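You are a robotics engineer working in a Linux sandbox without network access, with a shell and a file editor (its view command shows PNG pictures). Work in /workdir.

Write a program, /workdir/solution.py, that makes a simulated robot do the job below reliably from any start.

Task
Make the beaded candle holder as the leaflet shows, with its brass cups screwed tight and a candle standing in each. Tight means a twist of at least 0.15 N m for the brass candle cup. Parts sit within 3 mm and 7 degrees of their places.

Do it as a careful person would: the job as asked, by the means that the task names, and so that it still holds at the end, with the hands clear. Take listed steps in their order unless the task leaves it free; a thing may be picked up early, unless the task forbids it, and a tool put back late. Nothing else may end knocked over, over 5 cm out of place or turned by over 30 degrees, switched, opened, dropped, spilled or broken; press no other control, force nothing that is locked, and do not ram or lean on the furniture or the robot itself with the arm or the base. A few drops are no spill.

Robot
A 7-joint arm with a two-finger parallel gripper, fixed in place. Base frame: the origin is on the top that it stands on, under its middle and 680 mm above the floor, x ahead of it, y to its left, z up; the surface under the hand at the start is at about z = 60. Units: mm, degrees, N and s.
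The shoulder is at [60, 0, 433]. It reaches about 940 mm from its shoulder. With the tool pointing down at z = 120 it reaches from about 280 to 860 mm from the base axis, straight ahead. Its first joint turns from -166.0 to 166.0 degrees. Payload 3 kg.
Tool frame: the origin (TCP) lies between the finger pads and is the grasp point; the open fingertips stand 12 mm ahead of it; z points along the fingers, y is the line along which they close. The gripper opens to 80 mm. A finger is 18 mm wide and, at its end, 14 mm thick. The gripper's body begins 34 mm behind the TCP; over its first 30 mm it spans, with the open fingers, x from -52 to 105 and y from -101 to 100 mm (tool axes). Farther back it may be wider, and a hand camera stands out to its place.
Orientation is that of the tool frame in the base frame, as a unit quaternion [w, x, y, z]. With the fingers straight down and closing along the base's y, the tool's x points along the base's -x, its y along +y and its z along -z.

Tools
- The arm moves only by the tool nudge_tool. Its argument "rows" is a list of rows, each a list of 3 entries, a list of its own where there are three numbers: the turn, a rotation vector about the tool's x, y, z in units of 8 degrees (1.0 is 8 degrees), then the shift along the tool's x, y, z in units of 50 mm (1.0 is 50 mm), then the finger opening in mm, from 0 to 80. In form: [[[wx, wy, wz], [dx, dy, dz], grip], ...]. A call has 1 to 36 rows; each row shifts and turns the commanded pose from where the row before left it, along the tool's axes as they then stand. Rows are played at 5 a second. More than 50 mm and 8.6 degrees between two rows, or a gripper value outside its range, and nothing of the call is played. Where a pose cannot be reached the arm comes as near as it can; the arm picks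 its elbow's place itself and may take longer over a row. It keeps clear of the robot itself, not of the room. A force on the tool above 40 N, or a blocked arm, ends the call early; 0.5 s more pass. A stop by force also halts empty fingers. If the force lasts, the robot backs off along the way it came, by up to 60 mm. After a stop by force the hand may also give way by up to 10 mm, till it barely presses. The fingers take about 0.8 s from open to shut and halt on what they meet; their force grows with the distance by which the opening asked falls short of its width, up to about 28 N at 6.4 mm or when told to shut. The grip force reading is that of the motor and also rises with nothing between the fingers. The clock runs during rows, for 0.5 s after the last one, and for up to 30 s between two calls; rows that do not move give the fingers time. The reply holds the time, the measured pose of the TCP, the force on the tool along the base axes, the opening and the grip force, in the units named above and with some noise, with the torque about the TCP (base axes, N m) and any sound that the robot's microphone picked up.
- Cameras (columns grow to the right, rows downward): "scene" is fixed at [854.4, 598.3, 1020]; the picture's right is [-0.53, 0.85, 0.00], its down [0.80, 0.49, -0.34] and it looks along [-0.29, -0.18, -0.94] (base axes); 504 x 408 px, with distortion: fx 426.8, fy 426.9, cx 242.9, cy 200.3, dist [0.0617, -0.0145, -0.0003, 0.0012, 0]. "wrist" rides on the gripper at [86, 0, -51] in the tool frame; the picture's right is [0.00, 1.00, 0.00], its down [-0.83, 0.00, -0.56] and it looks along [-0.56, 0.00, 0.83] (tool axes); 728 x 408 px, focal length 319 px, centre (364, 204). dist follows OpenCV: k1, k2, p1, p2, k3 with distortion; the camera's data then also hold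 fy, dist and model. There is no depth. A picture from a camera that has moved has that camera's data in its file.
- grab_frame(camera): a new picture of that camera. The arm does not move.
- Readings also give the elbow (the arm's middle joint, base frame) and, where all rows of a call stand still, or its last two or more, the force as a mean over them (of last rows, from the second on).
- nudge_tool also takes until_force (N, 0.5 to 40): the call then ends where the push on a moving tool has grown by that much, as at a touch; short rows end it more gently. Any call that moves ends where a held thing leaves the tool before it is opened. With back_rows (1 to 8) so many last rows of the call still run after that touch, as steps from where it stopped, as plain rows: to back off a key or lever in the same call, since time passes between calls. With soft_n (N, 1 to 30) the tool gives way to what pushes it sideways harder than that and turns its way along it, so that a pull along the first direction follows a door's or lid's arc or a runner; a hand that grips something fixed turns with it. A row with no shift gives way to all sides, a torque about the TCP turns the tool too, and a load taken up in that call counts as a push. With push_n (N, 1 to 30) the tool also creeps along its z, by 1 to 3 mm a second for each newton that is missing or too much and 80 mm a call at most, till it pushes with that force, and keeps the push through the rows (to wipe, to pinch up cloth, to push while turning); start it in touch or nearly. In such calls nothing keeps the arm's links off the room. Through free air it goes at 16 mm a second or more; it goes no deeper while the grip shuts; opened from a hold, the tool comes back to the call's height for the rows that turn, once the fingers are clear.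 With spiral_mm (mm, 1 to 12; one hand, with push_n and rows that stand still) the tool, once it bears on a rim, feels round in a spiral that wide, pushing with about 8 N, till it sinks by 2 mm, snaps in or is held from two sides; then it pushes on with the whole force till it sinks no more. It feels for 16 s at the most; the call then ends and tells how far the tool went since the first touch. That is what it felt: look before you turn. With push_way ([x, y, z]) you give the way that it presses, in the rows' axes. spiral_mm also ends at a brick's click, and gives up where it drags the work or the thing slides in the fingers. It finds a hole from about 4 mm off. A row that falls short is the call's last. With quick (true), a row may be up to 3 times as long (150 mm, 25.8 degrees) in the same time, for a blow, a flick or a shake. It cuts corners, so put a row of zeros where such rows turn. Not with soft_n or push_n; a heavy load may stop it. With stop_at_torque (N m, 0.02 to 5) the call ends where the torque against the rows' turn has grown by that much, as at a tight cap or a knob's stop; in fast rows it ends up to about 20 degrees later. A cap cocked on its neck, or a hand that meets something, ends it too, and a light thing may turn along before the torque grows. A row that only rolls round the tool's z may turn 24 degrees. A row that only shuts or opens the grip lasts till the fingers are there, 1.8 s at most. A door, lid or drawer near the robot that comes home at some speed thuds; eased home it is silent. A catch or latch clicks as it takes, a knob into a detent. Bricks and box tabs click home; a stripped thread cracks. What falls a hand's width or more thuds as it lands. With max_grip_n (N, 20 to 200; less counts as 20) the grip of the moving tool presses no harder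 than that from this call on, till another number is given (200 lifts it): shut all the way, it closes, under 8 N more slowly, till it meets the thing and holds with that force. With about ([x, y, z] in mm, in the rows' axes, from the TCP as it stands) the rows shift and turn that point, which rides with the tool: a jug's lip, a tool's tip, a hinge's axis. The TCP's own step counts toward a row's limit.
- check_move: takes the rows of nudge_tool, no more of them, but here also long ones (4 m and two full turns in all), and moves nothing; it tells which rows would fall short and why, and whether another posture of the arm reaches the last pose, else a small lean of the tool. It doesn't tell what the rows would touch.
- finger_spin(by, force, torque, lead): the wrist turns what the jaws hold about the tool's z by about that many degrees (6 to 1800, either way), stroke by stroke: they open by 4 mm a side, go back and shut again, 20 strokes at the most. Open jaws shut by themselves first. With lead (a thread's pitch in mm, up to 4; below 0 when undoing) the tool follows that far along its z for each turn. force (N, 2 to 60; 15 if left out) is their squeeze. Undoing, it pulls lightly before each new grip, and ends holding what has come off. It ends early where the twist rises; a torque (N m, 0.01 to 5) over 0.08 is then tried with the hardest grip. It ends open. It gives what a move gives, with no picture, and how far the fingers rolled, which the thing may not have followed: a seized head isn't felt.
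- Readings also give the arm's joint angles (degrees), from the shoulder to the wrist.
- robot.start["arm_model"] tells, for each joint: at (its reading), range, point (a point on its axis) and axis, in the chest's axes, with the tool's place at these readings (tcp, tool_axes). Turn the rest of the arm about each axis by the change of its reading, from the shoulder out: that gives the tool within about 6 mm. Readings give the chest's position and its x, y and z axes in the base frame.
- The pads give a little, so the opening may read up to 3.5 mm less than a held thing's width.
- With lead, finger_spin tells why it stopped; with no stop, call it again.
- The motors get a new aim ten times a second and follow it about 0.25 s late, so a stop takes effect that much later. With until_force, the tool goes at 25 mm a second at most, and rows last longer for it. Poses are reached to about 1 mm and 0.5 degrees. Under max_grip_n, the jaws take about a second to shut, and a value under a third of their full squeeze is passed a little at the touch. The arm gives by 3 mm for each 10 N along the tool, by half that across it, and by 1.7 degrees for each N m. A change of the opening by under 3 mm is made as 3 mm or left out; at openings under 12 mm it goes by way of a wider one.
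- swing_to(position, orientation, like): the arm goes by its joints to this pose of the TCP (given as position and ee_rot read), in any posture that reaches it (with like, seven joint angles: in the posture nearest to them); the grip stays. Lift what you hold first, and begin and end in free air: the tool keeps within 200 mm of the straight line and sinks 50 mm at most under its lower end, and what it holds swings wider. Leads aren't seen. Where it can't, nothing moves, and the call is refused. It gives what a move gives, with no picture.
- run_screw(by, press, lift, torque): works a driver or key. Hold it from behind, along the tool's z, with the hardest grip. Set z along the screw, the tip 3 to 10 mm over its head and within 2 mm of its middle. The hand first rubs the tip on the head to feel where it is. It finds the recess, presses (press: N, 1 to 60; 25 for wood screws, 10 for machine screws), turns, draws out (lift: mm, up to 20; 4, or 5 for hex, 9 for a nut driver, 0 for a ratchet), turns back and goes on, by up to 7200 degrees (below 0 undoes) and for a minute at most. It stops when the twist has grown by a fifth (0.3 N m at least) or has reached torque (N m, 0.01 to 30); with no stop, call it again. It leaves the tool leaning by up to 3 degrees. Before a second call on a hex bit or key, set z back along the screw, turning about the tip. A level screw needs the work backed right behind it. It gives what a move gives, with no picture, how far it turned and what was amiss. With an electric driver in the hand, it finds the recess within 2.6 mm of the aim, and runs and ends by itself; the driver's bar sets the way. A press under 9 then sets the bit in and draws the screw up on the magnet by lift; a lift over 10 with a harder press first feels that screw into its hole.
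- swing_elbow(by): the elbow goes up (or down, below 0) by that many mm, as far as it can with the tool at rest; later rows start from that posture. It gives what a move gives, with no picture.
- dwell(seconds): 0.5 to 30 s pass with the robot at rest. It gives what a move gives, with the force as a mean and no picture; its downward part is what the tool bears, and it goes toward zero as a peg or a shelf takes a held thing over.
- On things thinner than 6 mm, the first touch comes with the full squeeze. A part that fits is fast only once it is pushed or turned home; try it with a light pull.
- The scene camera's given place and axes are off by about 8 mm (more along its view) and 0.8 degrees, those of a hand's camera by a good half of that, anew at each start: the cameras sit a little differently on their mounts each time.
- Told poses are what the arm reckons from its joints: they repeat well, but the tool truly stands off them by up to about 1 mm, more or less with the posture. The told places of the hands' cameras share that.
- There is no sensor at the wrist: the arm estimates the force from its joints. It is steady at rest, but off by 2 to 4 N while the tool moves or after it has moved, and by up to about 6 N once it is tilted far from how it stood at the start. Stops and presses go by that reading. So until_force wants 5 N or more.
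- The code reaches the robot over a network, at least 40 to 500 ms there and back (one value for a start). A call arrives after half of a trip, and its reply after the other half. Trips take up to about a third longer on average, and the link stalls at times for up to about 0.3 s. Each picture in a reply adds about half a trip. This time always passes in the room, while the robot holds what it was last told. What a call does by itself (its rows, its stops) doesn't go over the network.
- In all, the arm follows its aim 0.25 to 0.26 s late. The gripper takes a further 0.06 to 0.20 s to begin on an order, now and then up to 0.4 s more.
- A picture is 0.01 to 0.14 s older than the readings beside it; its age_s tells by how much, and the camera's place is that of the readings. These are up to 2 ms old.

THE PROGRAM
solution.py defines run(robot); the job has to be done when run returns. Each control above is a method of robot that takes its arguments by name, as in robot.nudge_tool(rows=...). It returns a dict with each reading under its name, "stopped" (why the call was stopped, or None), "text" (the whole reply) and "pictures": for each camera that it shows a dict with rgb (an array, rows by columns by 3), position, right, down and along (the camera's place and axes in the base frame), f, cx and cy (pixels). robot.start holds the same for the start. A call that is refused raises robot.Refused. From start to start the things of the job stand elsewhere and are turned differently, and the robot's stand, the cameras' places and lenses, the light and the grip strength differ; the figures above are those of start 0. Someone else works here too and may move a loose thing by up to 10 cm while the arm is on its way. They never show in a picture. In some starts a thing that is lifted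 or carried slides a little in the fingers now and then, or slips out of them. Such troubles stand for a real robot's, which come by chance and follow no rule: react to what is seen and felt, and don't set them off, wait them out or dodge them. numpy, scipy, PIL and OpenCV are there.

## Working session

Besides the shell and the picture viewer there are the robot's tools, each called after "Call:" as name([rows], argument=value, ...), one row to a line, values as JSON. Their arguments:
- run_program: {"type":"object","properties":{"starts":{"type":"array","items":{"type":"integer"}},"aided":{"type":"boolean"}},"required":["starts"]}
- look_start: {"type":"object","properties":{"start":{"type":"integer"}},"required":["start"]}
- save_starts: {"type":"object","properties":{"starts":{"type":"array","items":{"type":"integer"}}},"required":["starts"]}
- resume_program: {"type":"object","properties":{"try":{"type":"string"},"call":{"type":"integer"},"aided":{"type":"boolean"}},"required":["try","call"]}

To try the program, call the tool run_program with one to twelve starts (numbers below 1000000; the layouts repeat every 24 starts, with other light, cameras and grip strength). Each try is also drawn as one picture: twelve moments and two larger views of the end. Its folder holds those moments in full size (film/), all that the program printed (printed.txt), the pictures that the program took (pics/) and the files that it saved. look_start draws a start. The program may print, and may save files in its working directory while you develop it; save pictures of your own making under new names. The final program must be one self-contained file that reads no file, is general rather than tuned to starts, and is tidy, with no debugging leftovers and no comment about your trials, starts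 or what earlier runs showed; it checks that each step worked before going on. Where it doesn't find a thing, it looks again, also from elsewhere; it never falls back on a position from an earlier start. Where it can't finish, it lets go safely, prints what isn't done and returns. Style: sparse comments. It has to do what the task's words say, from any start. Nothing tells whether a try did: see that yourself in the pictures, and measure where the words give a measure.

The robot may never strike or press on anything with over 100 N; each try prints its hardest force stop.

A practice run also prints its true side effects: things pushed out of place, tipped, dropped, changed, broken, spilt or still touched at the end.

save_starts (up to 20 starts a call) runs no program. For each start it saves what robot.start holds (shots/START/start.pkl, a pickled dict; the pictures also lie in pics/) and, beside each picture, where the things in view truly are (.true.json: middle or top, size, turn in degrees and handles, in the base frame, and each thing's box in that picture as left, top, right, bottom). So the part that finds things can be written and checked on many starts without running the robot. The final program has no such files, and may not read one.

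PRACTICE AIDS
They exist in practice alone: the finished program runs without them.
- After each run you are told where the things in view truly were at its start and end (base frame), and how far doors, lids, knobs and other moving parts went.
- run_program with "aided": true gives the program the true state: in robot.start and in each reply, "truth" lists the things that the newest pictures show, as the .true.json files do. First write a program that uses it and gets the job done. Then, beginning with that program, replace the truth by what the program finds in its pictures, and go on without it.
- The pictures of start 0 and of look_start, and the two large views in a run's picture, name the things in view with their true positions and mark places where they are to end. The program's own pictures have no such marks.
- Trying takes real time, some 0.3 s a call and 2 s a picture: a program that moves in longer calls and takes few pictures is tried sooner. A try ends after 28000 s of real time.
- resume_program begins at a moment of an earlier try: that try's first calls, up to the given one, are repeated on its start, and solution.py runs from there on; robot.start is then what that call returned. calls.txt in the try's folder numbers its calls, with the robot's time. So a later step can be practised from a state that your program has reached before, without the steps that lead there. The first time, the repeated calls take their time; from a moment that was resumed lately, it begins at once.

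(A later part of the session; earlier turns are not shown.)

```bash
cd /workdir; cat dev/c_view.py dev/d_find.py
```

```text
# ---------------------------------------------------------------- seeing

class Body:
    """A thing of a known kind; place is the middle of its foot, and its lowest `sunk` mm are out of sight."""

    def __init__(self, kind, place, rot=np.eye(3), sunk=0):
        self.kind, self.place, self.rot, self.sunk = kind, np.array(place, float), rot, sunk
        self.strayed = False

    def at(self, local):
        return self.place + np.asarray(local, float) @ self.rot.T

    def pieces(self):
        return [self.at(piece) for piece in self.kind.pieces]

    def skin(self):
        return self.at(self.kind.skin)

    def flipped(self):
        return Body(self.kind, self.at((0, 0, self.kind.height)), self.rot @ turn(0, 180))

    def copy(self):
        return Body(self.kind, self.place, self.rot, self.sunk)

    @property
    def middle(self):
        return self.at((0, 0, self.kind.height / 2))

    @property
    def upright(self):
        return self.rot[2, 2] > 0.99


class Lens:
    """The hand's camera: its told place in the tool's frame, the error of that, and the colour of white."""

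    def __init__(self, picture, place, rot):
        self.eye = (picture["position"] - place) @ rot
        self.axes = rot.T @ np.column_stack([picture["right"], picture["down"], picture["along"]])
        self.mount, self.white = np.zeros(6), None


class View:
    def __init__(self, picture, lens, place, rot, opening, load=None):
        self.rgb = cv2.GaussianBlur(np.asarray(picture["rgb"], np.float32), (0, 0), 0.6) + 6
        self.told_eye, self.told_axes = place + rot @ lens.eye, rot @ lens.axes
        self.focal, self.centre = picture["f"], np.array([picture["cx"], picture["cy"]])
        self.lens, self.slack = lens, np.zeros(3)
        carried = [np.array(list(product(*box.T))) for box in finger_boxes(opening)] + (load.pieces() if load else [])
        self.carried = [place + points @ rot.T for points in carried]
        self.refresh()

    def refresh(self):
        self.eye = self.told_eye + self.told_axes @ self.lens.mount[:3] + self.slack
        self.axes = self.told_axes @ from_rotvec(self.lens.mount[3:])
        self.blind = np.ones(self.rgb.shape[:2], np.uint8)
        self.blind[3:-3, 3:-3] = 0
        for points in self.carried:
            self.paint(self.blind, points, 5)

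    def project(self, points):
        local = (points - self.eye) @ self.axes
        return local[..., :2] / np.maximum(local[..., 2:], 1) * self.focal + self.centre

    def hull(self, points):
        points = points[(points - self.eye) @ self.axes[:, 2] > 15]
        if len(points) < 3:
            return points[:0]
        return points[cv2.convexHull(self.project(points).astype(np.float32), returnPoints=False)[:, 0]]

    def paint(self, mask, points, rim=0):
        corners = np.round(self.project(self.hull(points))).astype(np.int32)
        if len(corners):
            cv2.fillConvexPoly(mask, corners, 1)
            if rim:
                cv2.polylines(mask, [corners], True, 1, rim)

    def colours(self, pixels):
        return sample(self.rgb, pixels)

    def mask_of(self, bodies, rim):
        mask = np.zeros_like(self.blind)
        for body in bodies:
            for piece in body.pieces():
                self.paint(mask, piece, rim)
        return mask

    def cover(self, body, others):
        """Mask of what the fingers and nearer things hide of the body."""
        mask = self.blind.copy()
        distance = np.linalg.norm(body.middle - self.eye)
        for other in others:
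            nearer = other.middle[2] > body.middle[2] if body.kind.flat else (
                not other.kind.flat and np.linalg.norm(other.middle - self.eye) < distance)
            if other is not body and nearer:
                for piece in other.pieces():
                    self.paint(mask, piece, 5)
        return mask

    def outline(self, body, mask=None, spacing=3.0):
        """Points of the body's contour and its outward normals in the picture."""
        pieces, points, normals = body.pieces(), [np.zeros((0, 3))], [np.zeros((0, 2))]
        for piece in pieces:
            ends = self.hull(piece)
            if len(ends) < 3:
                continue
            ends = np.vstack([ends, ends[:1]])
            sides = np.diff(self.project(ends), axis=0)
            lengths = np.linalg.norm(sides, axis=1)
            marks = np.r_[0, np.cumsum(lengths)]
            way = np.arange(0, marks[-1] - 0.01, max(spacing, marks[-1] / 3000))
            k = np.searchsorted(marks, way, "right") - 1
            found = ends[k] + ((way - marks[k]) / lengths[k])[:, None] * (ends[k + 1] - ends[k])
            keep = (found - body.place) @ body.rot[:, 2] > (body.sunk or -np.inf)
            if mask is not None:
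                hidden = mask.copy()
                for other in pieces:
                    if other is not piece:
                        self.paint(hidden, other)
                keep &= ~masked(hidden, self.project(found))
            points.append(found[keep])
            normals.append((sides[k] / lengths[k, None] @ [[0, -1], [1, 0]])[keep])
        return np.concatenate(points), np.concatenate(normals)

    def edges(self, kind, pixels, normals, reach):
        """How far along each normal the picture's edge lies; nan where there is none."""
        steps = np.arange(-reach - 3, reach + 3.01, 0.5)
        line = pixels[:, None] + steps[:, None] * normals[:, None]
        side = normals[:, None, ::-1] * (1, -1)
        strip = (self.colours(line - side) + self.colours(line) + self.colours(line + side)) / 3
        strength = contrast((strip[:, 2:] - strip[:, :-2]) / strip.mean(1, keepdims=True))[:, 3:-3]
        like = kind.likeness(strip / self.lens.white)
        steps = steps[4:-4]
        weight = (0.25 + like[:, :-8] * (1 - 0.6 * like[:, 8:])) * np.exp(-0.5 * (steps / reach) ** 2)
        peak = (strength[:, 1:-1] >= strength[:, :-2]) & (strength[:, 1:-1] >= strength[:, 2:])
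        k = np.argmax(peak * (np.minimum(strength, 0.25 + 0.2 * strength) * weight)[:, 1:-1], axis=1) + 1
        a, b, c = (strength[np.arange(len(k)), k + j] for j in (-1, 0, 1))
        offsets = steps[k] + 0.25 * (a - c) / np.minimum(a - 2 * b + c, -1e-9)
        return np.where((b >= np.maximum(a, c)) & (b > 0.03), offsets, np.nan)

    def measure(self, body, others, reach):
        """Contour points, their misses in pixels and the pixels gained per mm of shift."""
        points, normals = self.outline(body, self.cover(body, others))
        if len(points) < 8:
            return np.zeros((0, 3)), np.zeros(0), np.zeros((0, 3))
        pixels = self.project(points)
        depth = (points - self.eye) @ self.axes[:, 2]
        gain = np.column_stack([normals * self.focal, -((pixels - self.centre) * normals).sum(1)]) / depth[:, None]
        return points, self.edges(body.kind, pixels, normals, reach), gain @ self.axes.T


def sample(image, pixels):
    return cv2.remap(image, pixels.astype(np.float32), None, cv2.INTER_LINEAR, borderMode=cv2.BORDER_REPLICATE)


def masked(mask, pixels):
    column = np.clip(np.round(pixels[..., 0]), 0, mask.shape[1] - 1).astype(int)
    row = np.clip(np.round(pixels[..., 1]), 0, mask.shape[0] - 1).astype(int)
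    return mask[row, column] > 0


def contrast(change):
    """Size of a relative change of colour, with shading counting less than hue."""
    shade = change.mean(-1)
    return np.sqrt(5 * ((change - shade[..., None]) ** 2).sum(-1) + 0.3 * shade ** 2)


class Loose:
    """Bodies that move as one, with the shifts and turns (one sigma each) that they are free to make."""

    def __init__(self, bodies, shifts, turns=(), pivot=None):
        self.bodies, self.pivot = bodies, bodies[0].middle if pivot is None else np.array(pivot)
        self.ways = np.array([np.r_[s, 0, 0, 0] for s in shifts] + [np.r_[0, 0, 0, t] for t in turns])

    def columns(self, points, gain):
        return np.hstack([gain, np.radians(np.cross(points - self.pivot, gain))]) @ self.ways.T

    def move(self, amounts, lift):
        step = amounts @ self.ways
        shift, rot = step[:3] + lift * UP, from_rotvec(step[3:])
        for body in self.bodies:
            body.place, body.rot = self.pivot + shift + rot @ (body.place - self.pivot), rot @ body.rot
        self.pivot = self.pivot + shift


def resting(bodies, give=0.0):
    turns = [] if bodies[0].kind.round and bodies[0].upright else [20 * UP]
    return Loose(bodies, [(20, 0, 0), (0, 20, 0), (0, 0, give)], turns)


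def fit(views, groups, others, reaches=(8, 4, 2, 2), calibrate=False):
    """Moves the groups till their contours lie on the edges. When calibrating, the camera's mount
    and the height of everything are free too; the change of height is returned."""
    starts = np.cumsum([0] + [len(group.ways) for group in groups])
    extra = np.r_[30, 5, 5, 5, 1, 1, 1, np.full(3 * len(views), 0.3)] if calibrate else np.zeros(0)
    n = starts[-1]
    total, raised = np.zeros(n + len(extra)), 0.0
    for reach in reaches:
        rows, misses = [], []
        for (v, view), (g, group) in product(enumerate(views), enumerate(groups)):
            for body in group.bodies:
                points, miss, gain = view.measure(body, others, reach)
                seen = ~np.isnan(miss)
                points, gain = points[seen], gain[seen]
                block = np.zeros((len(points), len(total)))
                block[:, starts[g]:starts[g + 1]] = group.columns(points, gain)
                if calibrate:
                    spin = np.radians(np.cross(points - view.eye, gain))
                    block[:, n:n + 7] = np.hstack([gain[:, 2:], -gain @ view.axes, -spin @ view.axes])
                    block[:, n + 7 + 3 * v:n + 10 + 3 * v] = -gain
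                    block[:, n:] *= extra
                rows.append(block)
                misses.append(miss[seen])
        rows, misses, step = np.concatenate(rows), np.concatenate(misses), np.zeros(len(total))
        for scale in (reach, reach / 2, reach / 3, reach / 4):
            weight = 0.16 / (1 + ((misses - rows @ step) / scale) ** 2)
            step = np.linalg.solve(rows.T * weight @ rows + np.eye(len(total)), rows.T @ (weight * misses) - total)
        total += step
        change = step[n:] * extra
        for g, group in enumerate(groups):
            group.move(step[starts[g]:starts[g + 1]], change[0] if calibrate else 0)
        if calibrate:
            raised += change[0]
            views[0].lens.mount += change[1:7]
            for view, slack in zip(views, change[7:].reshape(-1, 3)):
                view.slack += slack
                view.refresh()
    return raised


def agreement(views, body, others):
    """The share of the body's visible contour that lies on an edge, and the length of that contour."""
    misses = np.concatenate([view.measure(body, others, 3)[1] for view in views])
    return (float((abs(np.nan_to_num(misses, nan=9)) < 1.0).mean()) if len(misses) else 0.0), len(misses)


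def fill(views, body, others):
    """How much of what should show of the body has its colour."""
    found = [np.zeros(0)]
    for view in views:
        mask = np.zeros_like(view.blind)
        for piece in body.kind.pieces:
            view.paint(mask, body.at(np.maximum(piece, (-np.inf, -np.inf, body.sunk))))
        found.append(body.kind.likeness(view.rgb[mask > view.cover(body, others)] / view.lens.white))
    found = np.concatenate(found)
    return float(found.mean()) if len(found) else 0.0


def shows(views, body, others):
    """From 0 to 1, how surely the body is where it is thought to be."""
    return agreement(views, body, others)[0] * min(1.0, fill(views, body, others) / 0.6)


class Chart:
    """The pictures laid over one another on level planes round a spot."""
    STEP = 5

    def __init__(self, views, spot, span):
        self.views, self.images, self.layers = views, {}, {}
        way = np.arange(-span, span + 1, self.STEP)
        self.grid = np.stack(np.meshgrid(spot[0] + way, spot[1] + way, [0.0], indexing="ij"), -1)[:, :, 0]

    def blend(self, images, z):
        total, count = np.zeros((2, *self.grid.shape[:2]))
        for view, image in zip(self.views, images):
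            pixels = view.project(self.grid + z * UP)
            seen = ~masked(view.blind, pixels)
            total += seen * sample(image, pixels)
            count += seen
        return cv2.GaussianBlur(total / np.maximum(count, 1), (0, 0), 1)

    def layer(self, likeness, z):
        if likeness not in self.images:
            self.images[likeness] = [2 * likeness(view.rgb / view.lens.white) - 1 for view in self.views]
        if (likeness, z) not in self.layers:
            self.layers[likeness, z] = self.blend(self.images[likeness], z)
        return self.layers[likeness, z]

    def match(self, probes, table):
        """Score, place and axes of the best pose for a list of (likeness, point, weight)."""
        best = -np.inf, None, None
        for yaw in range(0, 360, 4):
            rot, score = turn(2, yaw), 0
            for likeness, point, weight in probes:
                shift = np.round(rot[:2] @ point / self.STEP).astype(int)
                score = score + weight * np.roll(self.layer(likeness, table + point[2]), -shift, (0, 1))
            k = np.unravel_index(np.argmax(score), score.shape)
            if score[k] > best[0]:
                best = score[k], self.grid[k] + table * UP, rot
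        return best[0] / sum(abs(weight) for _, _, weight in probes), best[1], best[2]


def board_probes(parts):
    """Probes for a board with parts on it, given as (kind, (x, y))."""
    return ([(kind.likeness, (x, y, 50 if kind is CANDLE else 22), 1) for kind, (x, y) in parts] +
            [(BOARD.likeness, (x, y, 8), 0.4) for x, y in product((-58, 0, 58), (-72, 0, 72))] +
            [(BOARD.likeness, (0, y, 8), 0.4) for y in (-126, 126)] +
            [(BOARD.likeness, (x, y, 8), -0.3) for x, y in [*product((-78, 78), (-72, 72)), (0, -148), (0, 148)]])


BASE_PROBES = ([(BASE.likeness, (x, y, 22), 1) for x, y in product((-95, -40, 40, 95), (-20, 20))] +
               [(BASE.likeness, (x, y, 22), -1) for x, y in product((-80, 0, 80), (-48, 48))] +
               [(BASE.likeness, (x, 0, 22), -2) for x in (-128, 128)])
LEAFLET_PROBES = ([(LEAFLET.likeness, (x, 0.534 * z, z), 1) for x, z in product((-200, -70, 70, 200), (12, 70))] +
                  [(TABLE, (x, -10, 0), 1) for x in (-200, -70, 70, 200)] + [(TABLE, (x, 5, 0), 2) for x in (-224, 224)])


def likely_spots(views, kind, known, spot, z):
    """Places where the pictures show something of the kind's colour that no known thing explains."""
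    images = []
    for view in views:
        edges = np.hypot(*(contrast(change) for change in np.gradient(np.log(view.rgb), axis=(0, 1))))
        unknown = view.mask_of([body for body in known if not body.kind.flat], 5) == 0
        rims = cv2.morphologyEx(view.mask_of([body for body in known if body.kind.flat], 0), cv2.MORPH_GRADIENT,
                                np.ones((5, 5)))
        busy = cv2.GaussianBlur(np.clip(edges / 0.04 - 0.5, 0, 1) * (unknown > (rims | view.blind)), (0, 0), 6)
        images.append(cv2.GaussianBlur(kind.likeness(view.rgb / view.lens.white) * unknown, (0, 0), 4) * busy)
    chart = Chart(views, spot, 450)
    score = cv2.GaussianBlur(chart.blend(images, z), (0, 0), 1.2)
    peaks = (score >= cv2.dilate(score, np.ones((5, 5)))) & (score > 0.15 * score.max())
    return chart.grid[peaks][np.argsort(-score[peaks])[:10]]


def resting_axes(kind):
    """The ways that a loose part may stand or lie."""
    if kind is BALL:
        return [np.eye(3)]
    leans = {CUP: (50, 106), CANDLE: (90,)}.get(kind, (35, 90))
    lying = [turn(2, yaw) @ turn(1, lean) for lean in leans for yaw in range(0, 360, 30)]
    return [np.eye(3)] + [turn(0, 180)] * (kind is CUP) + lying


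def find_hole(views, ball):
    """Turns a ball so that its hole lies on the darkest spot; tells how dark that is."""
    lean, yaw = np.arccos(np.linspace(1, 0, 4000)), 2.39996 * np.arange(4000)
    axes = np.column_stack([np.sin(lean) * np.cos(yaw), np.sin(lean) * np.sin(yaw), np.cos(lean)])
    across = unit(np.cross(axes, (1, 0.01, 0)))
    angles = np.linspace(0, 2 * np.pi, 10, endpoint=False)[:, None]
    ring = np.cos(angles) * across[:, None] + np.sin(angles) * np.cross(axes, across)[:, None]
    total, weight = 0, 0.3
    for view, end in product(views, (axes, -axes)):
        spots = [view.project(ball.middle + out * end[:, None] + r * ring) for out, r in ((13.5, 2.4), (14.3, 8.5))]
        bore, rim = (np.log(view.colours(pixels).mean(-1)) for pixels in spots)
        clear = np.clip(2 * end @ unit(view.eye - ball.middle) - 0.8, 0, 1) * ~masked(view.blind, spots[0]).any(1)
        total, weight = total + clear * (np.percentile(rim, 25, axis=1) - bore.mean(1)), weight + clear
    k, middle = np.argmax(total / weight), ball.middle
    ball.rot = upending(axes[k]).T
    ball.place = middle - axes[k] * BALL.height / 2
    return (total / weight)[k]
```

```bash
cd /workdir; cat dev/e_arm.py dev/f_scene.py
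```

```text
# ---------------------------------------------------------------- moving

class Trouble(Exception):
    pass


class Arm:
    def __init__(self, robot):
        self.robot, self.opening = robot, 80.0
        self.read(robot.start)
        self.aim = self.place, self.rot
        self.lens = Lens(robot.start["pictures"]["wrist"], self.place, self.rot)

    def read(self, reply):
        self.place = np.array(reply["position"], float)
        self.rot = Rotation.from_quat(np.roll(reply["ee_rot"], -1)).as_matrix()
        self.joints, self.width, self.stopped = np.array(reply["joint angles"]), reply["width"], reply["stopped"]
        note_reply(self, reply)  #D
        return reply

    def moved(self, reply, place, rot):
        self.read(reply)
        arrived = not self.stopped and np.linalg.norm(self.place - place) < 5
        self.aim = (place, rot) if arrived else (self.place, self.rot)
        return arrived

    def slide(self, place, rot=None, step=40, **guard):
        """A straight move; tells whether it got there."""
        start, before = self.aim
        spin = np.zeros(3) if rot is None else to_rotvec(before.T @ rot)
        n = int(np.ceil(max(np.linalg.norm(place - start) / step, np.linalg.norm(spin) / 7.5, 1)))
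        shift, rots = (place - start) / n, [before @ from_rotvec(spin * k / n) for k in range(n + 1)]
        rows = [[(spin / n / 8).tolist(), (shift @ rots[k] / 50).tolist(), self.opening] for k in range(n)]
        for k in range(0, n, 36):
            end = min(k + 36, n)
            if not self.moved(self.robot.nudge_tool(rows=rows[k:end], **guard), start + end * shift, rots[end]):
                return False
        return True

    def rise(self, by, step=40):
        return self.slide(self.aim[0] + by * UP, step=step)

    def settle(self, place, rot=None):
        for _ in range(3):
            if not self.slide(self.aim[0] + place - self.place, rot) or level_distance(place, self.place) < 0.35:
                break

    def swing(self, place, rot, joints):
        quaternion = np.roll(Rotation.from_matrix(rot).as_quat(), 1)
        return self.moved(self.robot.swing_to(position=place.tolist(), orientation=quaternion.tolist(),
                                              like=joints.tolist()), place, rot)

    def grip(self, opening):
        self.opening = float(min(opening, 80))
        self.moved(self.robot.nudge_tool(rows=[[[0, 0, 0], [0, 0, 0], self.opening]]), *self.aim)

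    def screw(self, by, torque):
        """Rolls what is between the fingers; gives the angle rolled and whether the twist was reached."""
        reply = self.read(self.robot.finger_spin(by=by, lead=1, torque=torque))
        self.aim, self.opening = (self.place, self.rot), self.width
        log("spin", by, reply.get("fingers rolled"), self.stopped, self.place, self.width)  #D
        return abs(reply["fingers rolled"]), "twist" in (self.stopped or "")

    def look(self, load=None):
        was = self.place  #D
        self.read(self.robot.dwell(seconds=0.5))
        LAST["drift"] = self.place - was  #D
        reply = self.robot.grab_frame(camera="wrist")
        note_picture(self, reply)  #D
        picture = reply["pictures"]["wrist"]
        return View(picture, self.lens, self.place, self.rot, self.width, load)


# ---------------------------------------------------------------- what is on the table

class Scene:
    def __init__(self, views, spot):
        """Finds the table's height, the boards with their parts, the base and the leaflet."""
        chart = Chart(views, spot, 700)
        levels = {z: [chart.match(board_probes(zip(kit, PEGS)), z) for kit in KITS] for z in range(-60, 141, 20)}
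        self.table = max(levels, key=lambda z: sum(score for score, _, _ in levels[z]))
        found = levels[self.table] + [chart.match(probes, self.table) for probes in (BASE_PROBES, LEAFLET_PROBES)]
        log("coarse", self.table, [round(f[0], 2) for f in found])  #D
        if min(score for score, _, _ in found) < 0.45:
            raise Trouble("the kit is not all in sight")
        *self.boards, self.base, self.leaflet = (Body(kind, place, rot) for kind, (_, place, rot) in
                                                 zip((BOARD, BOARD, BASE, LEAFLET), found))
        loads = [[Body(kind, board.at((x, y, 8)), board.rot, 16 * (kind is CANDLE)) for kind, (x, y) in zip(kit, PEGS)]
                 for kit, board in zip(KITS, self.boards)]
        self.parts, self.missing, self.stacks, self.rods = loads[0] + loads[1], [], [[], [], []], []
        self.clutter = np.zeros((0, 3))
        groups = [resting([board] + load) for board, load in zip(self.boards, loads)] + [resting([self.base])]
        self.calibrate(views, groups, (14, 10, 6, 4, 3))
        twins = [Body(BASE, self.base.place, self.base.rot @ turn(2, angle)) for angle in (0, 180)]
        for twin in twins:
            fit(views, [resting([twin])], self.parts, (6, 3, 2))
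        self.base = max(twins, key=lambda twin: agreement(views, twin, self.parts)[0])
        self.rods = [Body(ROD, self.base.at(top), sunk=24 - top[2]) for top in ROD_TOPS]

    def holder(self):
        return [self.base] + self.rods + [part for stack in self.stacks for part in stack]

    def bodies(self):
        return self.holder() + self.boards + self.parts

    def calibrate(self, views, groups, reaches):
        self.table += fit(views, groups, self.bodies(), reaches, calibrate=True)
        self.leaflet.place[2] = self.table

    def refine(self, views):
        self.calibrate(views, [resting(self.holder())] + [resting([b]) for b in self.boards + self.parts], (6, 4, 2, 2))
        fit(views, [resting([self.leaflet])], [], (14, 10, 6, 3))

    def map_clutter(self, views):
        """Whatever is neither bare table nor a known thing is taken to be 40 mm high."""
        chart = Chart(views, self.base.place, 520)
        points, bare = chart.grid + self.table * UP, np.zeros(chart.grid.shape[:2], np.uint8)
        for view in views:
            known, pixels = view.mask_of(self.bodies() + [self.leaflet], 15), view.project(points)
            plain = TABLE(view.colours(pixels) / view.lens.white) > 0.3
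            bare |= ~masked(view.blind, pixels) & (plain | masked(known, pixels))
        bare = cv2.morphologyEx(bare, cv2.MORPH_CLOSE, np.ones((5, 5)))
        self.clutter = points[::3, ::3][bare[::3, ::3] == 0] + 40 * UP

    def load_of(self, board):
        return [part for part in self.parts if (abs(in_frame(part, board.place, board.rot).middle[:2]) < (66, 136)).all()]

    def ground(self, point):
        """The height of what a loose part would rest on."""
        return max([self.table] + [self.table + flat.kind.height for flat in self.boards + [self.base]
                                   if level_distance(flat.skin(), point).min() < 10])

    def follow(self, views, group):
        """Fits things that move as one, if they still show close to where they were; tells whether they do."""
        trial = [body.copy() for body in group]
        others = [body for body in self.bodies() if body not in group] + trial
        fit(views, [resting(trial)], others, (10, 6, 3, 2))
        if agreement(views, trial[0], others)[1] < 30:
            return None
        sure = shows(views, trial[0], others)
        log("    follow", group[0].kind.name, "%.2f" % sure, trial[0].place - group[0].place) if sure < 0.55 else 0  #D
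        if sure > 0.35:
            for body, fitted in zip(group, trial):
                body.place, body.rot = fitted.place, fitted.rot
        return sure > 0.35

    def update(self, views):
        """Checks all that the pictures show, and looks for what has moved."""
        for group in [self.holder()] + [[board] + self.load_of(board) for board in self.boards]:
            flat = group[0]
            if self.follow(views, group) is False:
                parts = [in_frame(part, flat.place, flat.rot) for part in group[1:]]
                probes = BASE_PROBES if flat is self.base else board_probes((p.kind, p.place[:2]) for p in parts)
                score, place, rot = Chart(views, flat.place, 300).match(probes, self.table)
                log("   rematch", flat.kind.name, "%.2f" % score, place - flat.place, wrap(heading(rot[:, 0]) - heading(flat.rot[:, 0])))  #D
                if score > 0.4:
                    flat.place, flat.rot = place, rot if rot[:, 0] @ flat.rot[:, 0] > 0 else rot @ turn(2, 180)
                    for body, local in zip(group[1:], parts):
                        body.place, body.rot = flat.at(local.place), flat.rot @ local.rot
                    self.follow(views, group)
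        for part in list(self.parts):
            if self.follow(views, [part]) is False:
                self.parts.remove(part)
                self.missing.append(part)
        for part in list(self.missing):
            found = self.search(views, part.kind, likely_spots(views, part.kind, self.bodies() + [self.leaflet],
                                                               part.place, self.table + 20))
            if found:
                self.missing.remove(part)
                self.parts.append(found)

    def search(self, views, kind, spots):
        """The part that best explains the pictures at one of the spots, if any does."""
        best, found = 0.45, None
        for spot in spots:
            others = [body for body in self.bodies() if level_distance(body.place, spot) < 250]
            for rot in resting_axes(kind):
                part = Body(kind, (0, 0, 0), rot)
                part.place = np.r_[(spot - part.middle)[:2], self.ground(spot) - part.skin()[:, 2].min()]
                spin = [] if kind.round else [20 * rot[:, 2]]
                fit(views, [Loose([part], np.diag([15, 15, 4]), [*(8 * rot.T[:2]), *spin] * (kind is not BALL))],
                    others, (14, 10, 6, 4, 2))
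                share, length = agreement(views, part, others)
                sure = shows(views, part, others) * min(1, length / 50) + 0.03 * part.upright
                if sure > best and abs(part.skin()[:, 2].min() - self.table - 15) < 19:
                    best, found = sure, part
            if best > 0.75:
                break
        log("   search", kind.name, len(spots), "best %.2f" % best, found and found.middle, found and found.rot[:, 2] * 10, found and true_offset(found))  #D
        if found and kind is BALL:
            dark = find_hole(views, found)
            log("   hole %.2f" % dark, found.rot[:, 2] * 10)  #D
        if found and kind not in (CUP, CANDLE) and found.rot[2, 2] < 0:
            found = found.flipped()
        if found:
            found.strayed = True
        return found

    def seat(self, kind, rod):
        """Where the foot of the next part on a rod belongs."""
        stack, top = self.stacks[rod], self.rods[rod].place
        if kind is CANDLE:
            return stack[-1].at((0, 0, 13))
        return np.r_[top[:2], self.table + 24 + sum(part.kind.height for part in stack) - (kind is CUP)]

    def mouth(self, kind, rod):
        """Where that foot first meets the holder."""
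        return self.stacks[rod][-1].at((0, 0, CUP.height)) if kind is CANDLE else self.rods[rod].place


class Room:
    """The obstacles as points: flat things that the fingers may come close to, and all the others."""

    def __init__(self, scene, *without):
        self.floor = scene.table
        skins = [(body.kind.flat, body.skin()) for body in scene.bodies() + [scene.leaflet] if body not in without]
        self.flat = np.vstack([skin for flat, skin in skins if flat] + [scene.boards[1].at(RACK), scene.clutter])
        self.tall = np.vstack([skin for flat, skin in skins if not flat] + [STAND])
        self.high = self.tall[self.tall[:, 2] > self.floor + 60]

    def gap(self, joints, boxes):
        """The least gap on a way through the air."""
        place, rot = tool_pose(joints)
        return min(hand_gap(place, rot, boxes, self.flat, self.floor), hand_gap(place, rot, boxes, self.tall),
                   arm_gap(joints, self.high) / 2)

    def cost(self, place, rot, opening):
        """How tight it is for the arm to work at a pose; infinite if it can't."""
        boxes = hand_boxes(opening)
        hand = hand_gap(place, rot, boxes, self.tall)
        if hand < 1.5 or hand_gap(place, rot, boxes, self.flat, self.floor) < 1:
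            return np.inf
        postures = [solve_joints(place + lift * UP, rot) for lift in (0, 60)]
        if any(joints is None for joints in postures):
            return np.inf
        arm = arm_gap(postures[0], self.high)
        if arm < -12:
            return np.inf
        stretch = max(0, 25 - postures[0][3], postures[0][3] - 160)
        return max(0, 12 - hand) ** 2 / 10 + max(0, 35 - arm) ** 2 / 60 + stretch ** 2 / 20 + abs(postures[0][4]) / 60


ASIDE = 50
first = itemgetter(0)


def holding_upright(yaw, axis):
    """Tool axes that look towards yaw and stand a thing upright whose axis is given in the tool's frame."""
    rot = facing(yaw, np.degrees(np.arctan2(-axis[0], -axis[2])))
    return upending(rot @ axis) @ rot


def in_frame(body, place, rot):
    return Body(body.kind, (body.place - place) @ rot, rot.T @ body.rot)


def from_frame(body, place, rot):
    return Body(body.kind, place + rot @ body.place, rot @ body.rot)


def entry(kind):
    """How far a part has to go on or in before it can be let go."""
    return {CUP: 3, CANDLE: 20}.get(kind, 12)


def plan_setting(scene, room, held, rod):
    """Cost and tool axes of the best way to put on a part that is held as given in the tool's frame."""
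    foot, options = scene.mouth(held.kind, rod) - entry(held.kind) * UP, []
    for yaw in range(0, 360, 15):
        rot = holding_upright(yaw, held.rot[:, 2])
        options.append((room.cost(foot - rot @ held.place, rot, held.kind.width + 10), rot))
    return min(options, key=first)


def grasps(scene, part, tilt):
    """Places and axes of the tool for taking a part with the fingers leaning by tilt."""
    kind, axis = part.kind, part.rot[:, 2]
    if part.upright:
        place, yaws = part.at((0, 0, kind.grip)), range(0, 360, 10)
    else:
        place = part.at((0, 0, {CUP: 26, CANDLE: 58}.get(kind, kind.height / 2)))
        yaws = range(0, 360, 10) if axis[2] < -0.99 else (heading(axis), heading(axis) + 180)
    tips = 12 * np.cos(np.radians(tilt)) + 9 * np.sin(np.radians(abs(tilt)))
    place[2] = max(place[2], scene.ground(place) + tips + 2)
    return [(place, facing(yaw, tilt)) for yaw in yaws]


def plan_grasp(scene, room, part, rod):
    """Cost and pose of the best grasp, and the part as it will then be held. A grasp from which the part
    can't be put on costs at least ASIDE."""
    kind, best = part.kind, (np.inf, None, None, None)
    liked = -20 if kind is BALL else 0
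    ends = [part] if part.upright or kind in (CUP, CANDLE) else [part, part.flipped()]
    for tilt in sorted(range(-45, 26, 5), key=lambda t: abs(t - liked)):
        lean = abs(tilt - liked) / 10 + 4 * (kind is CUP and tilt != 0) if part.upright else 0
        options = [(lean + room.cost(*pose, kind.width + 14), *pose) for pose in grasps(scene, part, tilt)
                   if lean < best[0]]
        for (cost, place, rot), end in product(sorted(options, key=first)[:2 - part.upright], ends):
            if cost < best[0]:
                held = in_frame(end, place, rot)
                slant = abs(yaw_tilt(holding_upright(0, held.rot[:, 2]))[1])
                cost += min(plan_setting(scene, room, held, rod)[0], ASIDE) + slant / 10 * (not part.upright)
                best = min(best, (cost, place, rot, end), key=first)
    return best


def plan_aside(scene, room, held, hand):
    """A tool pose that sets a held part down on free table, as upright as it can."""
    spots = scene.base.place + lattice((-250, 250), (-250, 250), 0, 25)
    things = np.vstack([room.flat, room.tall])
    spots = [spot for spot in spots if level_distance(things, spot).min() > 70]
    best = np.inf, None, None
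    for spot in sorted(spots, key=lambda s: level_distance(s, hand) + abs(level_distance(s, SHOULDER) - 550))[:6]:
        for tilt, yaw in product(range(-45, 26, 5), range(0, 360, 45)):
            rot = facing(yaw, tilt)
            lean = np.degrees(np.arccos(np.clip(rot[2] @ held.rot[:, 2], -1, 1)))
            place = spot + (1 - (held.skin() @ rot[2]).min()) * UP
            if lean < best[0]:
                best = min(best, (lean + room.cost(place, rot, held.kind.width + 14), place, rot), key=first)
    return best[1:]


def stranded(scene, part):
    """Whether the arm can reach a standing part only barely, or not without brushing the leaflet."""
    place, back, leaflet = part.place + 17 * UP, heading(SHOULDER - part.place), scene.leaflet.skin()
    postures = (solve_joints(place, facing(back + side, tilt)) for side, tilt in product((0, -15, 15), (0, -25, -35)))
    return not any(joints is not None and arm_gap(joints, leaflet) > 15 for joints in postures)
```

```bash
cd /workdir; cat dev/g_job.py dev/z_debug.py
```

```text
# ---------------------------------------------------------------- the job

class Lost(Trouble):
    """Something is not where it was thought to be; `spot` is where to look."""

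    def __init__(self, message, spot):
        super().__init__(message)
        self.spot = np.array(spot)


class Job:
    def __init__(self, robot):
        self.arm, self.scene, self.held, self.drawn = Arm(robot), None, None, []
        camera = robot.start["pictures"]["scene"]
        eye, along = np.array(camera["position"]), np.array(camera["along"])
        self.spot = eye - along * eye[2] / along[2]

    def survey(self):
        arm, views = self.arm, []
        arm.slide(np.r_[arm.place[:2], max(arm.place[2], SHOULDER[2])])
        for stations in ([(-20, 540), (0, 430), (0, 620), (20, 540)], [(45, 500), (10, 330), (-10, 330), (-45, 500)],
                         [(-70, 500), (-30, 660), (30, 660), (70, 500)]):
            for side, radius in stations:
                bearing = heading(self.spot - SHOULDER) + side
                place, rot = SHOULDER + turn(2, bearing) @ (radius, 0, 0), facing(bearing + 180, -34)
                joints = solve_joints(place, rot)
                if joints is not None and arm.swing(place, rot, joints):
                    views.append(arm.look())
            pixels = np.concatenate([view.rgb[view.blind == 0] for view in views])
            arm.lens.white = np.median(pixels[pixels[:, 2] >= np.percentile(pixels[:, 2], 93)], axis=0)
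            try:
                self.scene = scene = Scene(views, self.spot)
                break
            except Trouble:
                continue
        else:
            raise Trouble("the kit was not found")
        scene.refine(views)
        bearing = heading(scene.base.place - SHOULDER)
        for yaw, tilt in [(180, -30), (180, 0), (110, -10), (60, 0), (0, 10), (0, -25), (-70, 0)]:
            views += self.view_of(scene.base.place, 300, [(bearing + yaw, tilt)])
        scene.refine(views)
        scene.map_clutter(views)
        log("survey", len(views), "table %.1f" % scene.table, arm.lens.mount, "shows %.2f" % min(shows(views, b, scene.bodies()) for b in scene.parts))  #D

    def view_of(self, point, distance, postures):
        """A picture of a point, in a list, from the first of the (yaw, tilt) postures that has room."""
        room, boxes, lens = Room(self.scene), self.boxes(), self.arm.lens
        for yaw, tilt in postures:
            rot = facing(yaw, tilt)
            place = point - rot @ (lens.eye + distance * lens.axes[:, 2])
            joints = solve_joints(place, rot)
            if joints is not None and room.gap(joints, boxes) > 20:
                self.travel(place, rot)
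                return [self.arm.look(self.held)]
        return []

    def views_round(self, point, distance, tilt):
        """Pictures of a point from up to three sides."""
        point, bearing, views = np.r_[point[:2], self.scene.table + 20], heading(point - SHOULDER), []
        for side in (180, 60, -60):
            postures = [(bearing + side + more, tilt + lean) for lean in (0, -15, 15, -30) for more in (0, 25, -25)]
            views += self.view_of(point, distance, postures) or self.view_of(point, distance + 80, postures)
        return views

    def review(self, spot):
        """Looks round a spot, and from higher up and at other spots while a part is missing."""
        scene = self.scene
        for point, distance in [(spot, 330), (spot, 480)] + [(flat.place, 480) for flat in [scene.base] + scene.boards]:
            views = self.views_round(point, distance, -15)
            if views:
                scene.update(views)
            if not any(self.needs(part.kind) for part in scene.missing):
                return

    def needs(self, kind):
        placed = [part.kind for stack in self.scene.stacks for part in stack]
        return placed.count(kind) < [step[0] for step in STEPS].count(kind)

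    def boxes(self):
        return hand_boxes(max(self.arm.width, self.arm.opening), self.held.skin() if self.held else None)

    def travel(self, place, rot):
        """Up, across and down, as low as there is room."""
        arm, room, boxes = self.arm, Room(self.scene), self.boxes()
        for height in np.arange(min(arm.place[2], place[2]), self.scene.table + 480, 15):
            start, end = (np.r_[p[:2], max(p[2], height)] for p in (arm.aim[0], place))
            ends = solve_joints(start, arm.aim[1]) if height > arm.place[2] else arm.joints, solve_joints(end, rot)
            if ends[0] is None or ends[1] is None:
                continue
            way = np.linspace(*ends, int((abs(ends[1] - ends[0]) / (1, 1, 1, 1, 3, 3, 5)).max()) + 2)
            if all(room.gap(joints, boxes) >= 15 for stretch in (way[::8], way) for joints in stretch):
                break
        else:
            raise Trouble("there is no clear way")
        log("  travel", place, "yaw %.0f tilt %.0f" % yaw_tilt(rot), "height %.0f" % (height - self.scene.table))  #D
        if start[2] > arm.aim[0][2] + 1:
            self.check(arm.slide(start, step=25))
        self.check(arm.swing(end, rot, ends[1]))
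        if end[2] > place[2] + 1:
            self.check(arm.slide(place, step=25))

    def check(self, arrived=True):
        arm = self.arm
        if self.held and arm.width < self.held.kind.width / 2:
            part, self.held = from_frame(self.held, arm.place, arm.rot), None
            self.scene.missing.append(part)
            raise Lost(f"the {part.kind.name} slipped out", part.place)
        if not arrived:
            raise Lost(f"the arm fell short ({arm.stopped})", arm.place)

    def inspect(self, part):
        """Finds out from close by how a part that has strayed is lying."""
        scene = self.scene
        views = self.views_round(part.middle, 210, -5)
        scene.parts.remove(part)
        found = scene.search(views, part.kind, [part.middle]) if views else part
        if not found:
            scene.missing.append(part)
            raise Lost(f"the {part.kind.name} is not in its place", part.middle)
        found.strayed = False
        scene.parts.append(found)

    def choose(self, kind, rod):
        """The farthest part that is easy to take, as it may be in the way of others, or else the easiest."""
        scene, plans = self.scene, []
        for part in [part for part in scene.parts if part.kind is kind and part.strayed]:
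            self.inspect(part)
        for part in sorted((p for p in scene.parts if p.kind is kind), key=lambda p: -level_distance(p.place, SHOULDER)):
            plans.append((*plan_grasp(scene, Room(scene, part), part, rod), part))
            if plans[-1][0] < 2.5:
                break
        if not plans:
            raise Lost(f"no {kind.name} was found", scene.base.place)
        cost, place, rot, end, part = min(plans, key=first)
        log(" choose cost %.1f" % cost)  #D
        if cost == np.inf:
            raise Lost(f"the hand has no room at the {kind.name}", part.place)
        part.place, part.rot = end.place, end.rot
        return part, place, rot

    def take(self, kind, rod):
        arm, scene = self.arm, self.scene
        part, place, rot = self.choose(kind, rod)
        arm.opening = kind.width + 14
        self.travel(place + 55 * UP, rot)
        arm.grip(kind.width + 14)
        views, thought = [arm.look()], part.middle
        if not scene.follow(views, [part]):
            raise Lost(f"the {kind.name} is not in its place", thought)
        log(" pre", part.middle - thought, "shows %.2f" % shows(views, part, scene.bodies()), true_offset(part), "drift", LAST["drift"])  #D
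        place = place + part.middle - thought
        self.check(arm.slide(place + 35 * UP) and arm.slide(place, step=5, until_force=12))
        arm.grip(0)
        log(" grip", arm.width, arm.place - place)  #D
        if abs(arm.width - kind.width) > 4.5:
            arm.grip(kind.width + 14)
            raise Lost(f"the {kind.name} was not caught", thought)
        boards = [board for board in scene.boards if part in scene.load_of(board) and part.upright]
        scene.parts.remove(part)
        self.held = in_frame(part, arm.place, arm.rot)
        self.held.place[1] -= self.held.middle[1]
        for board in boards:
            self.draw_nearer(board, part)

    def draw_nearer(self, board, handle):
        """Slides a board towards the robot, by a part on its peg, if a part on it can't be reached."""
        scene, way = self.scene, unit((board.place - handle.place) * (1, 1, 0))
        load = scene.load_of(board)
        for part in load:
            gain = way @ unit((SHOULDER - part.place) * (1, 1, 0))
            if board not in self.drawn and abs(gain) > 0.7 and self.needs(part.kind) and stranded(scene, part):
                self.drawn.append(board)
                start = self.arm.place
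                self.arm.slide(self.arm.aim[0] + 35 * np.sign(gain) * way, step=3, until_force=15)
                log(" drawn", self.arm.place - start, self.arm.stopped)  #D
                for body in [board] + load:
                    body.place = body.place + (self.arm.place - start) * (1, 1, 0)
                self.check(self.arm.rise(60, step=15))
                scene.follow([self.arm.look(self.held)], [board] + load)

    def set_aside(self):
        """Puts the held part down on free table, to be taken afresh."""
        arm, scene = self.arm, self.scene
        place, rot = plan_aside(scene, Room(scene), self.held, arm.place)
        if place is None:
            raise Trouble(f"there is no room to put the {self.held.kind.name} down")
        self.travel(place + 20 * UP, rot)
        arm.slide(place - UP, step=2.5, until_force=8)
        self.check()
        part, self.held = from_frame(self.held, arm.place, arm.rot), None
        arm.grip(part.kind.width + 14)
        scene.missing.append(part)
        raise Lost(f"the {part.kind.name} had to be put down", part.place)

    def aim_at(self, rod, rot):
        """Holds the part over its rod and measures both in one picture; gives the part's axis."""
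        arm, scene, kind = self.arm, self.scene, self.held.kind
        gap = 8 + kind.radius * np.tan(np.radians(np.clip(31 - yaw_tilt(rot)[1], 0, 60)))
        place = scene.mouth(kind, rod) + gap * UP - rot @ self.held.place
        if level_distance(place, arm.place) < 10 and np.linalg.norm(to_rotvec(arm.rot.T @ rot)) < 20:
            self.check(arm.slide(np.r_[arm.aim[0][:2], place[2]]) and arm.slide(place, rot))
        else:
            self.travel(place, rot)
        views = [arm.look()]
        self.check()
        part, holder = from_frame(self.held, arm.place, arm.rot), [body.copy() for body in scene.holder()]
        others, (x, y, z) = holder + scene.boards + scene.parts + [part], arm.rot.T
        was = part.copy()  #D
        groups = [Loose(holder, np.diag([5, 5, 0.7]), [3 * UP]),
                  Loose([part], [2 * x, 0.7 * y, 2 * z], [4 * y, x, z] + [20 * part.rot[:, 2]] * (not kind.round))]
        fit(views, groups, others, (16, 10, 6, 3, 2))
        sure = [shows(views, body, others) for body in (holder[0], part)]
        log(" aim base", holder[0].place - scene.base.place, "part", (part.middle - was.middle) @ arm.rot, to_rotvec(part.rot @ was.rot.T) @ arm.rot, "shows", np.array(sure) * 10, "w", arm.width, "drift", LAST["drift"], true_offset(part))  #D
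        if sure[0] < 0.4:
            raise Lost("the base is not in its place", scene.base.place)
        for body, fitted in zip(scene.holder(), holder):
            body.place, body.rot = np.r_[fitted.place[:2], body.place[2]], fitted.rot
        self.held = in_frame(part, arm.place, arm.rot)
        return scene.mouth(kind, rod) + (holder[0].place[2] - scene.table) * UP

    def put(self, rod):
        arm, scene, kind = self.arm, self.scene, self.held.kind
        cost, rot = plan_setting(scene, Room(scene), self.held, rod)
        for ahead, aside in [(0, 0), (0, 0), (1.2, 0), (-1.2, 0), (0, 1.2), (0, -1.2), (2.4, 0), (-2.4, 0)]:
            if cost == np.inf:
                break
            mouth = self.aim_at(rod, rot)
            rot = upending(arm.rot @ self.held.rot[:, 2]) @ arm.rot
            place = mouth + turn(2, yaw_tilt(rot)[0]) @ (ahead, aside, 0) - rot @ self.held.place
            arm.settle(place + 4 * UP, rot)
            self.check()
            depth = self.free_depth(place, rot, rod)
            off = arm.place - place  #D
            arm.slide(arm.aim[0] - (depth + 4) * UP, step=2.5, until_force=10)
            self.check()
            sunk = place[2] - arm.place[2]
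            log(" put", (ahead, aside), "sunk %.1f of %.1f" % (sunk, depth), off[:2], (arm.place - place)[:2], (arm.stopped or "")[:7], "F", LAST["reply"]["contact_force"])  #D
            if sunk > 0.55 * entry(kind):
                return
        self.set_aside()

    def free_depth(self, place, rot, rod):
        """How far the hand may follow a part down from the mouth."""
        scene, kind = self.scene, self.held.kind
        if kind in (CUP, CANDLE):
            return entry(kind) + 5
        room, boxes = Room(scene), hand_boxes(kind.width + 10)
        depth, seat = entry(kind), (scene.mouth(kind, rod) - scene.seat(kind, rod))[2]
        while depth + 3 < seat and all(hand_gap(place - (depth + 2) * UP, rot, boxes, points) > 2
                                       for points in (room.tall, room.flat)):
            depth += 2
        return depth

    def tighten(self, rod):
        arm, rolled = self.arm, 0
        for _ in range(8):
            angle, tight = arm.screw(int(np.clip(1520 - rolled, 120, 1100)), 0.22)
            rolled += angle
            if tight and rolled > 1200:
                return
        raise Trouble("a cup does not get tight")

    def add(self, kind, rod):
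        arm, scene = self.arm, self.scene
        if not self.held:
            self.take(kind, rod)
        self.put(rod)
        part, self.held = from_frame(self.held, arm.place, arm.rot), None
        if kind is CUP and not SKIP_SPIN:
            self.tighten(rod)
        else:
            arm.grip(kind.width + 10)
        arm.rise(45, step=15)
        part.place = seat = scene.seat(kind, rod) + 4 * UP * (kind is CUP and SKIP_SPIN)
        part.rot = upending(part.rot[:, 2]) @ part.rot
        part.sunk = 20 * (kind is CANDLE)
        scene.stacks[rod].append(part)
        scene.rods[rod].sunk = part.at((0, 0, kind.height))[2] - scene.rods[rod].place[2]
        views = [arm.look()]
        scene.follow(views, scene.holder())
        seat = part.place
        fit(views, [Loose([part], np.diag([0.5, 0.5, 2]), [] if kind.round else [20 * UP])], scene.bodies(), (8, 4, 2, 2))
        log(" done", part.place - seat, "shows %.2f" % shows(views, part, scene.bodies()), true_offset(part))  #D
        part.place = np.r_[part.place[:2], seat[2]]

    def persist(self, kind, rod):
        lost = None
        for _ in range(10):
            try:
                if lost:
                    self.arm.rise(50, step=15)
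                    if not self.held:
                        self.arm.grip(80)
                    self.review(lost.spot)
                return self.add(kind, rod)
            except Lost as trouble:
                lost = trouble
                log("LOST", lost)  #D
        raise lost


def run(robot):
    job = Job(robot)
    try:  #D
        job.survey()
        for kind, rod in STEPS[:LAST_STEP]:
            log(kind.name, rod)  #D
            job.persist(kind, rod)
        job.arm.rise(80)
    except Exception:  #D
        import traceback  #D
        log("FAILED", traceback.format_exc())  #D
        print("FAILED", traceback.format_exc()[-200:])  #D


import pickle, time
np.set_printoptions(precision=1, suppress=True, linewidth=200)
LAST = {"n": 0, "truth": [], "t0": time.time()}
LAST_STEP, SKIP_SPIN = 14, False


def log(*a):
    with open("log.txt", "a") as f:
        print("%4.0f p%-3d" % (LAST["reply"]["clock"], LAST["n"]), *a, file=f)


def note_reply(arm, reply):
    LAST["reply"] = reply
    if reply.get("stopped") and "as much as" not in reply["stopped"] and "twist" not in reply["stopped"]:
        log("   STOP", reply["stopped"], arm.place, arm.width)
    if reply.get("sound"):
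        log("   SOUND", reply["sound"])


def note_picture(arm, reply):
    picture, LAST["truth"] = reply["pictures"]["wrist"], reply.get("truth") or []
    LAST["n"] += 1
    pic = {k: v for k, v in picture.items() if k != "rgb"}
    cv2.imwrite("v%03d.png" % LAST["n"], np.asarray(picture["rgb"])[..., ::-1])
    pickle.dump({"pic": pic, "p": arm.place, "R": arm.rot, "w": arm.width, "truth": LAST["truth"],
                 "mount": arm.lens.mount.copy(), "white": arm.lens.white}, open("v%03d.pkl" % LAST["n"], "wb"))


def true_offset(body):
    near = [t for t in LAST["truth"] if body.kind.name.split()[-1 if body.kind in (CUP,) else 0] in t["name"]]
    if not near:
        return ""
    t = min(near, key=lambda t: np.linalg.norm(body.middle - t["centre"]))
    return "true %s tilt %s" % (t["centre"] - body.middle, t["tilt"])
```

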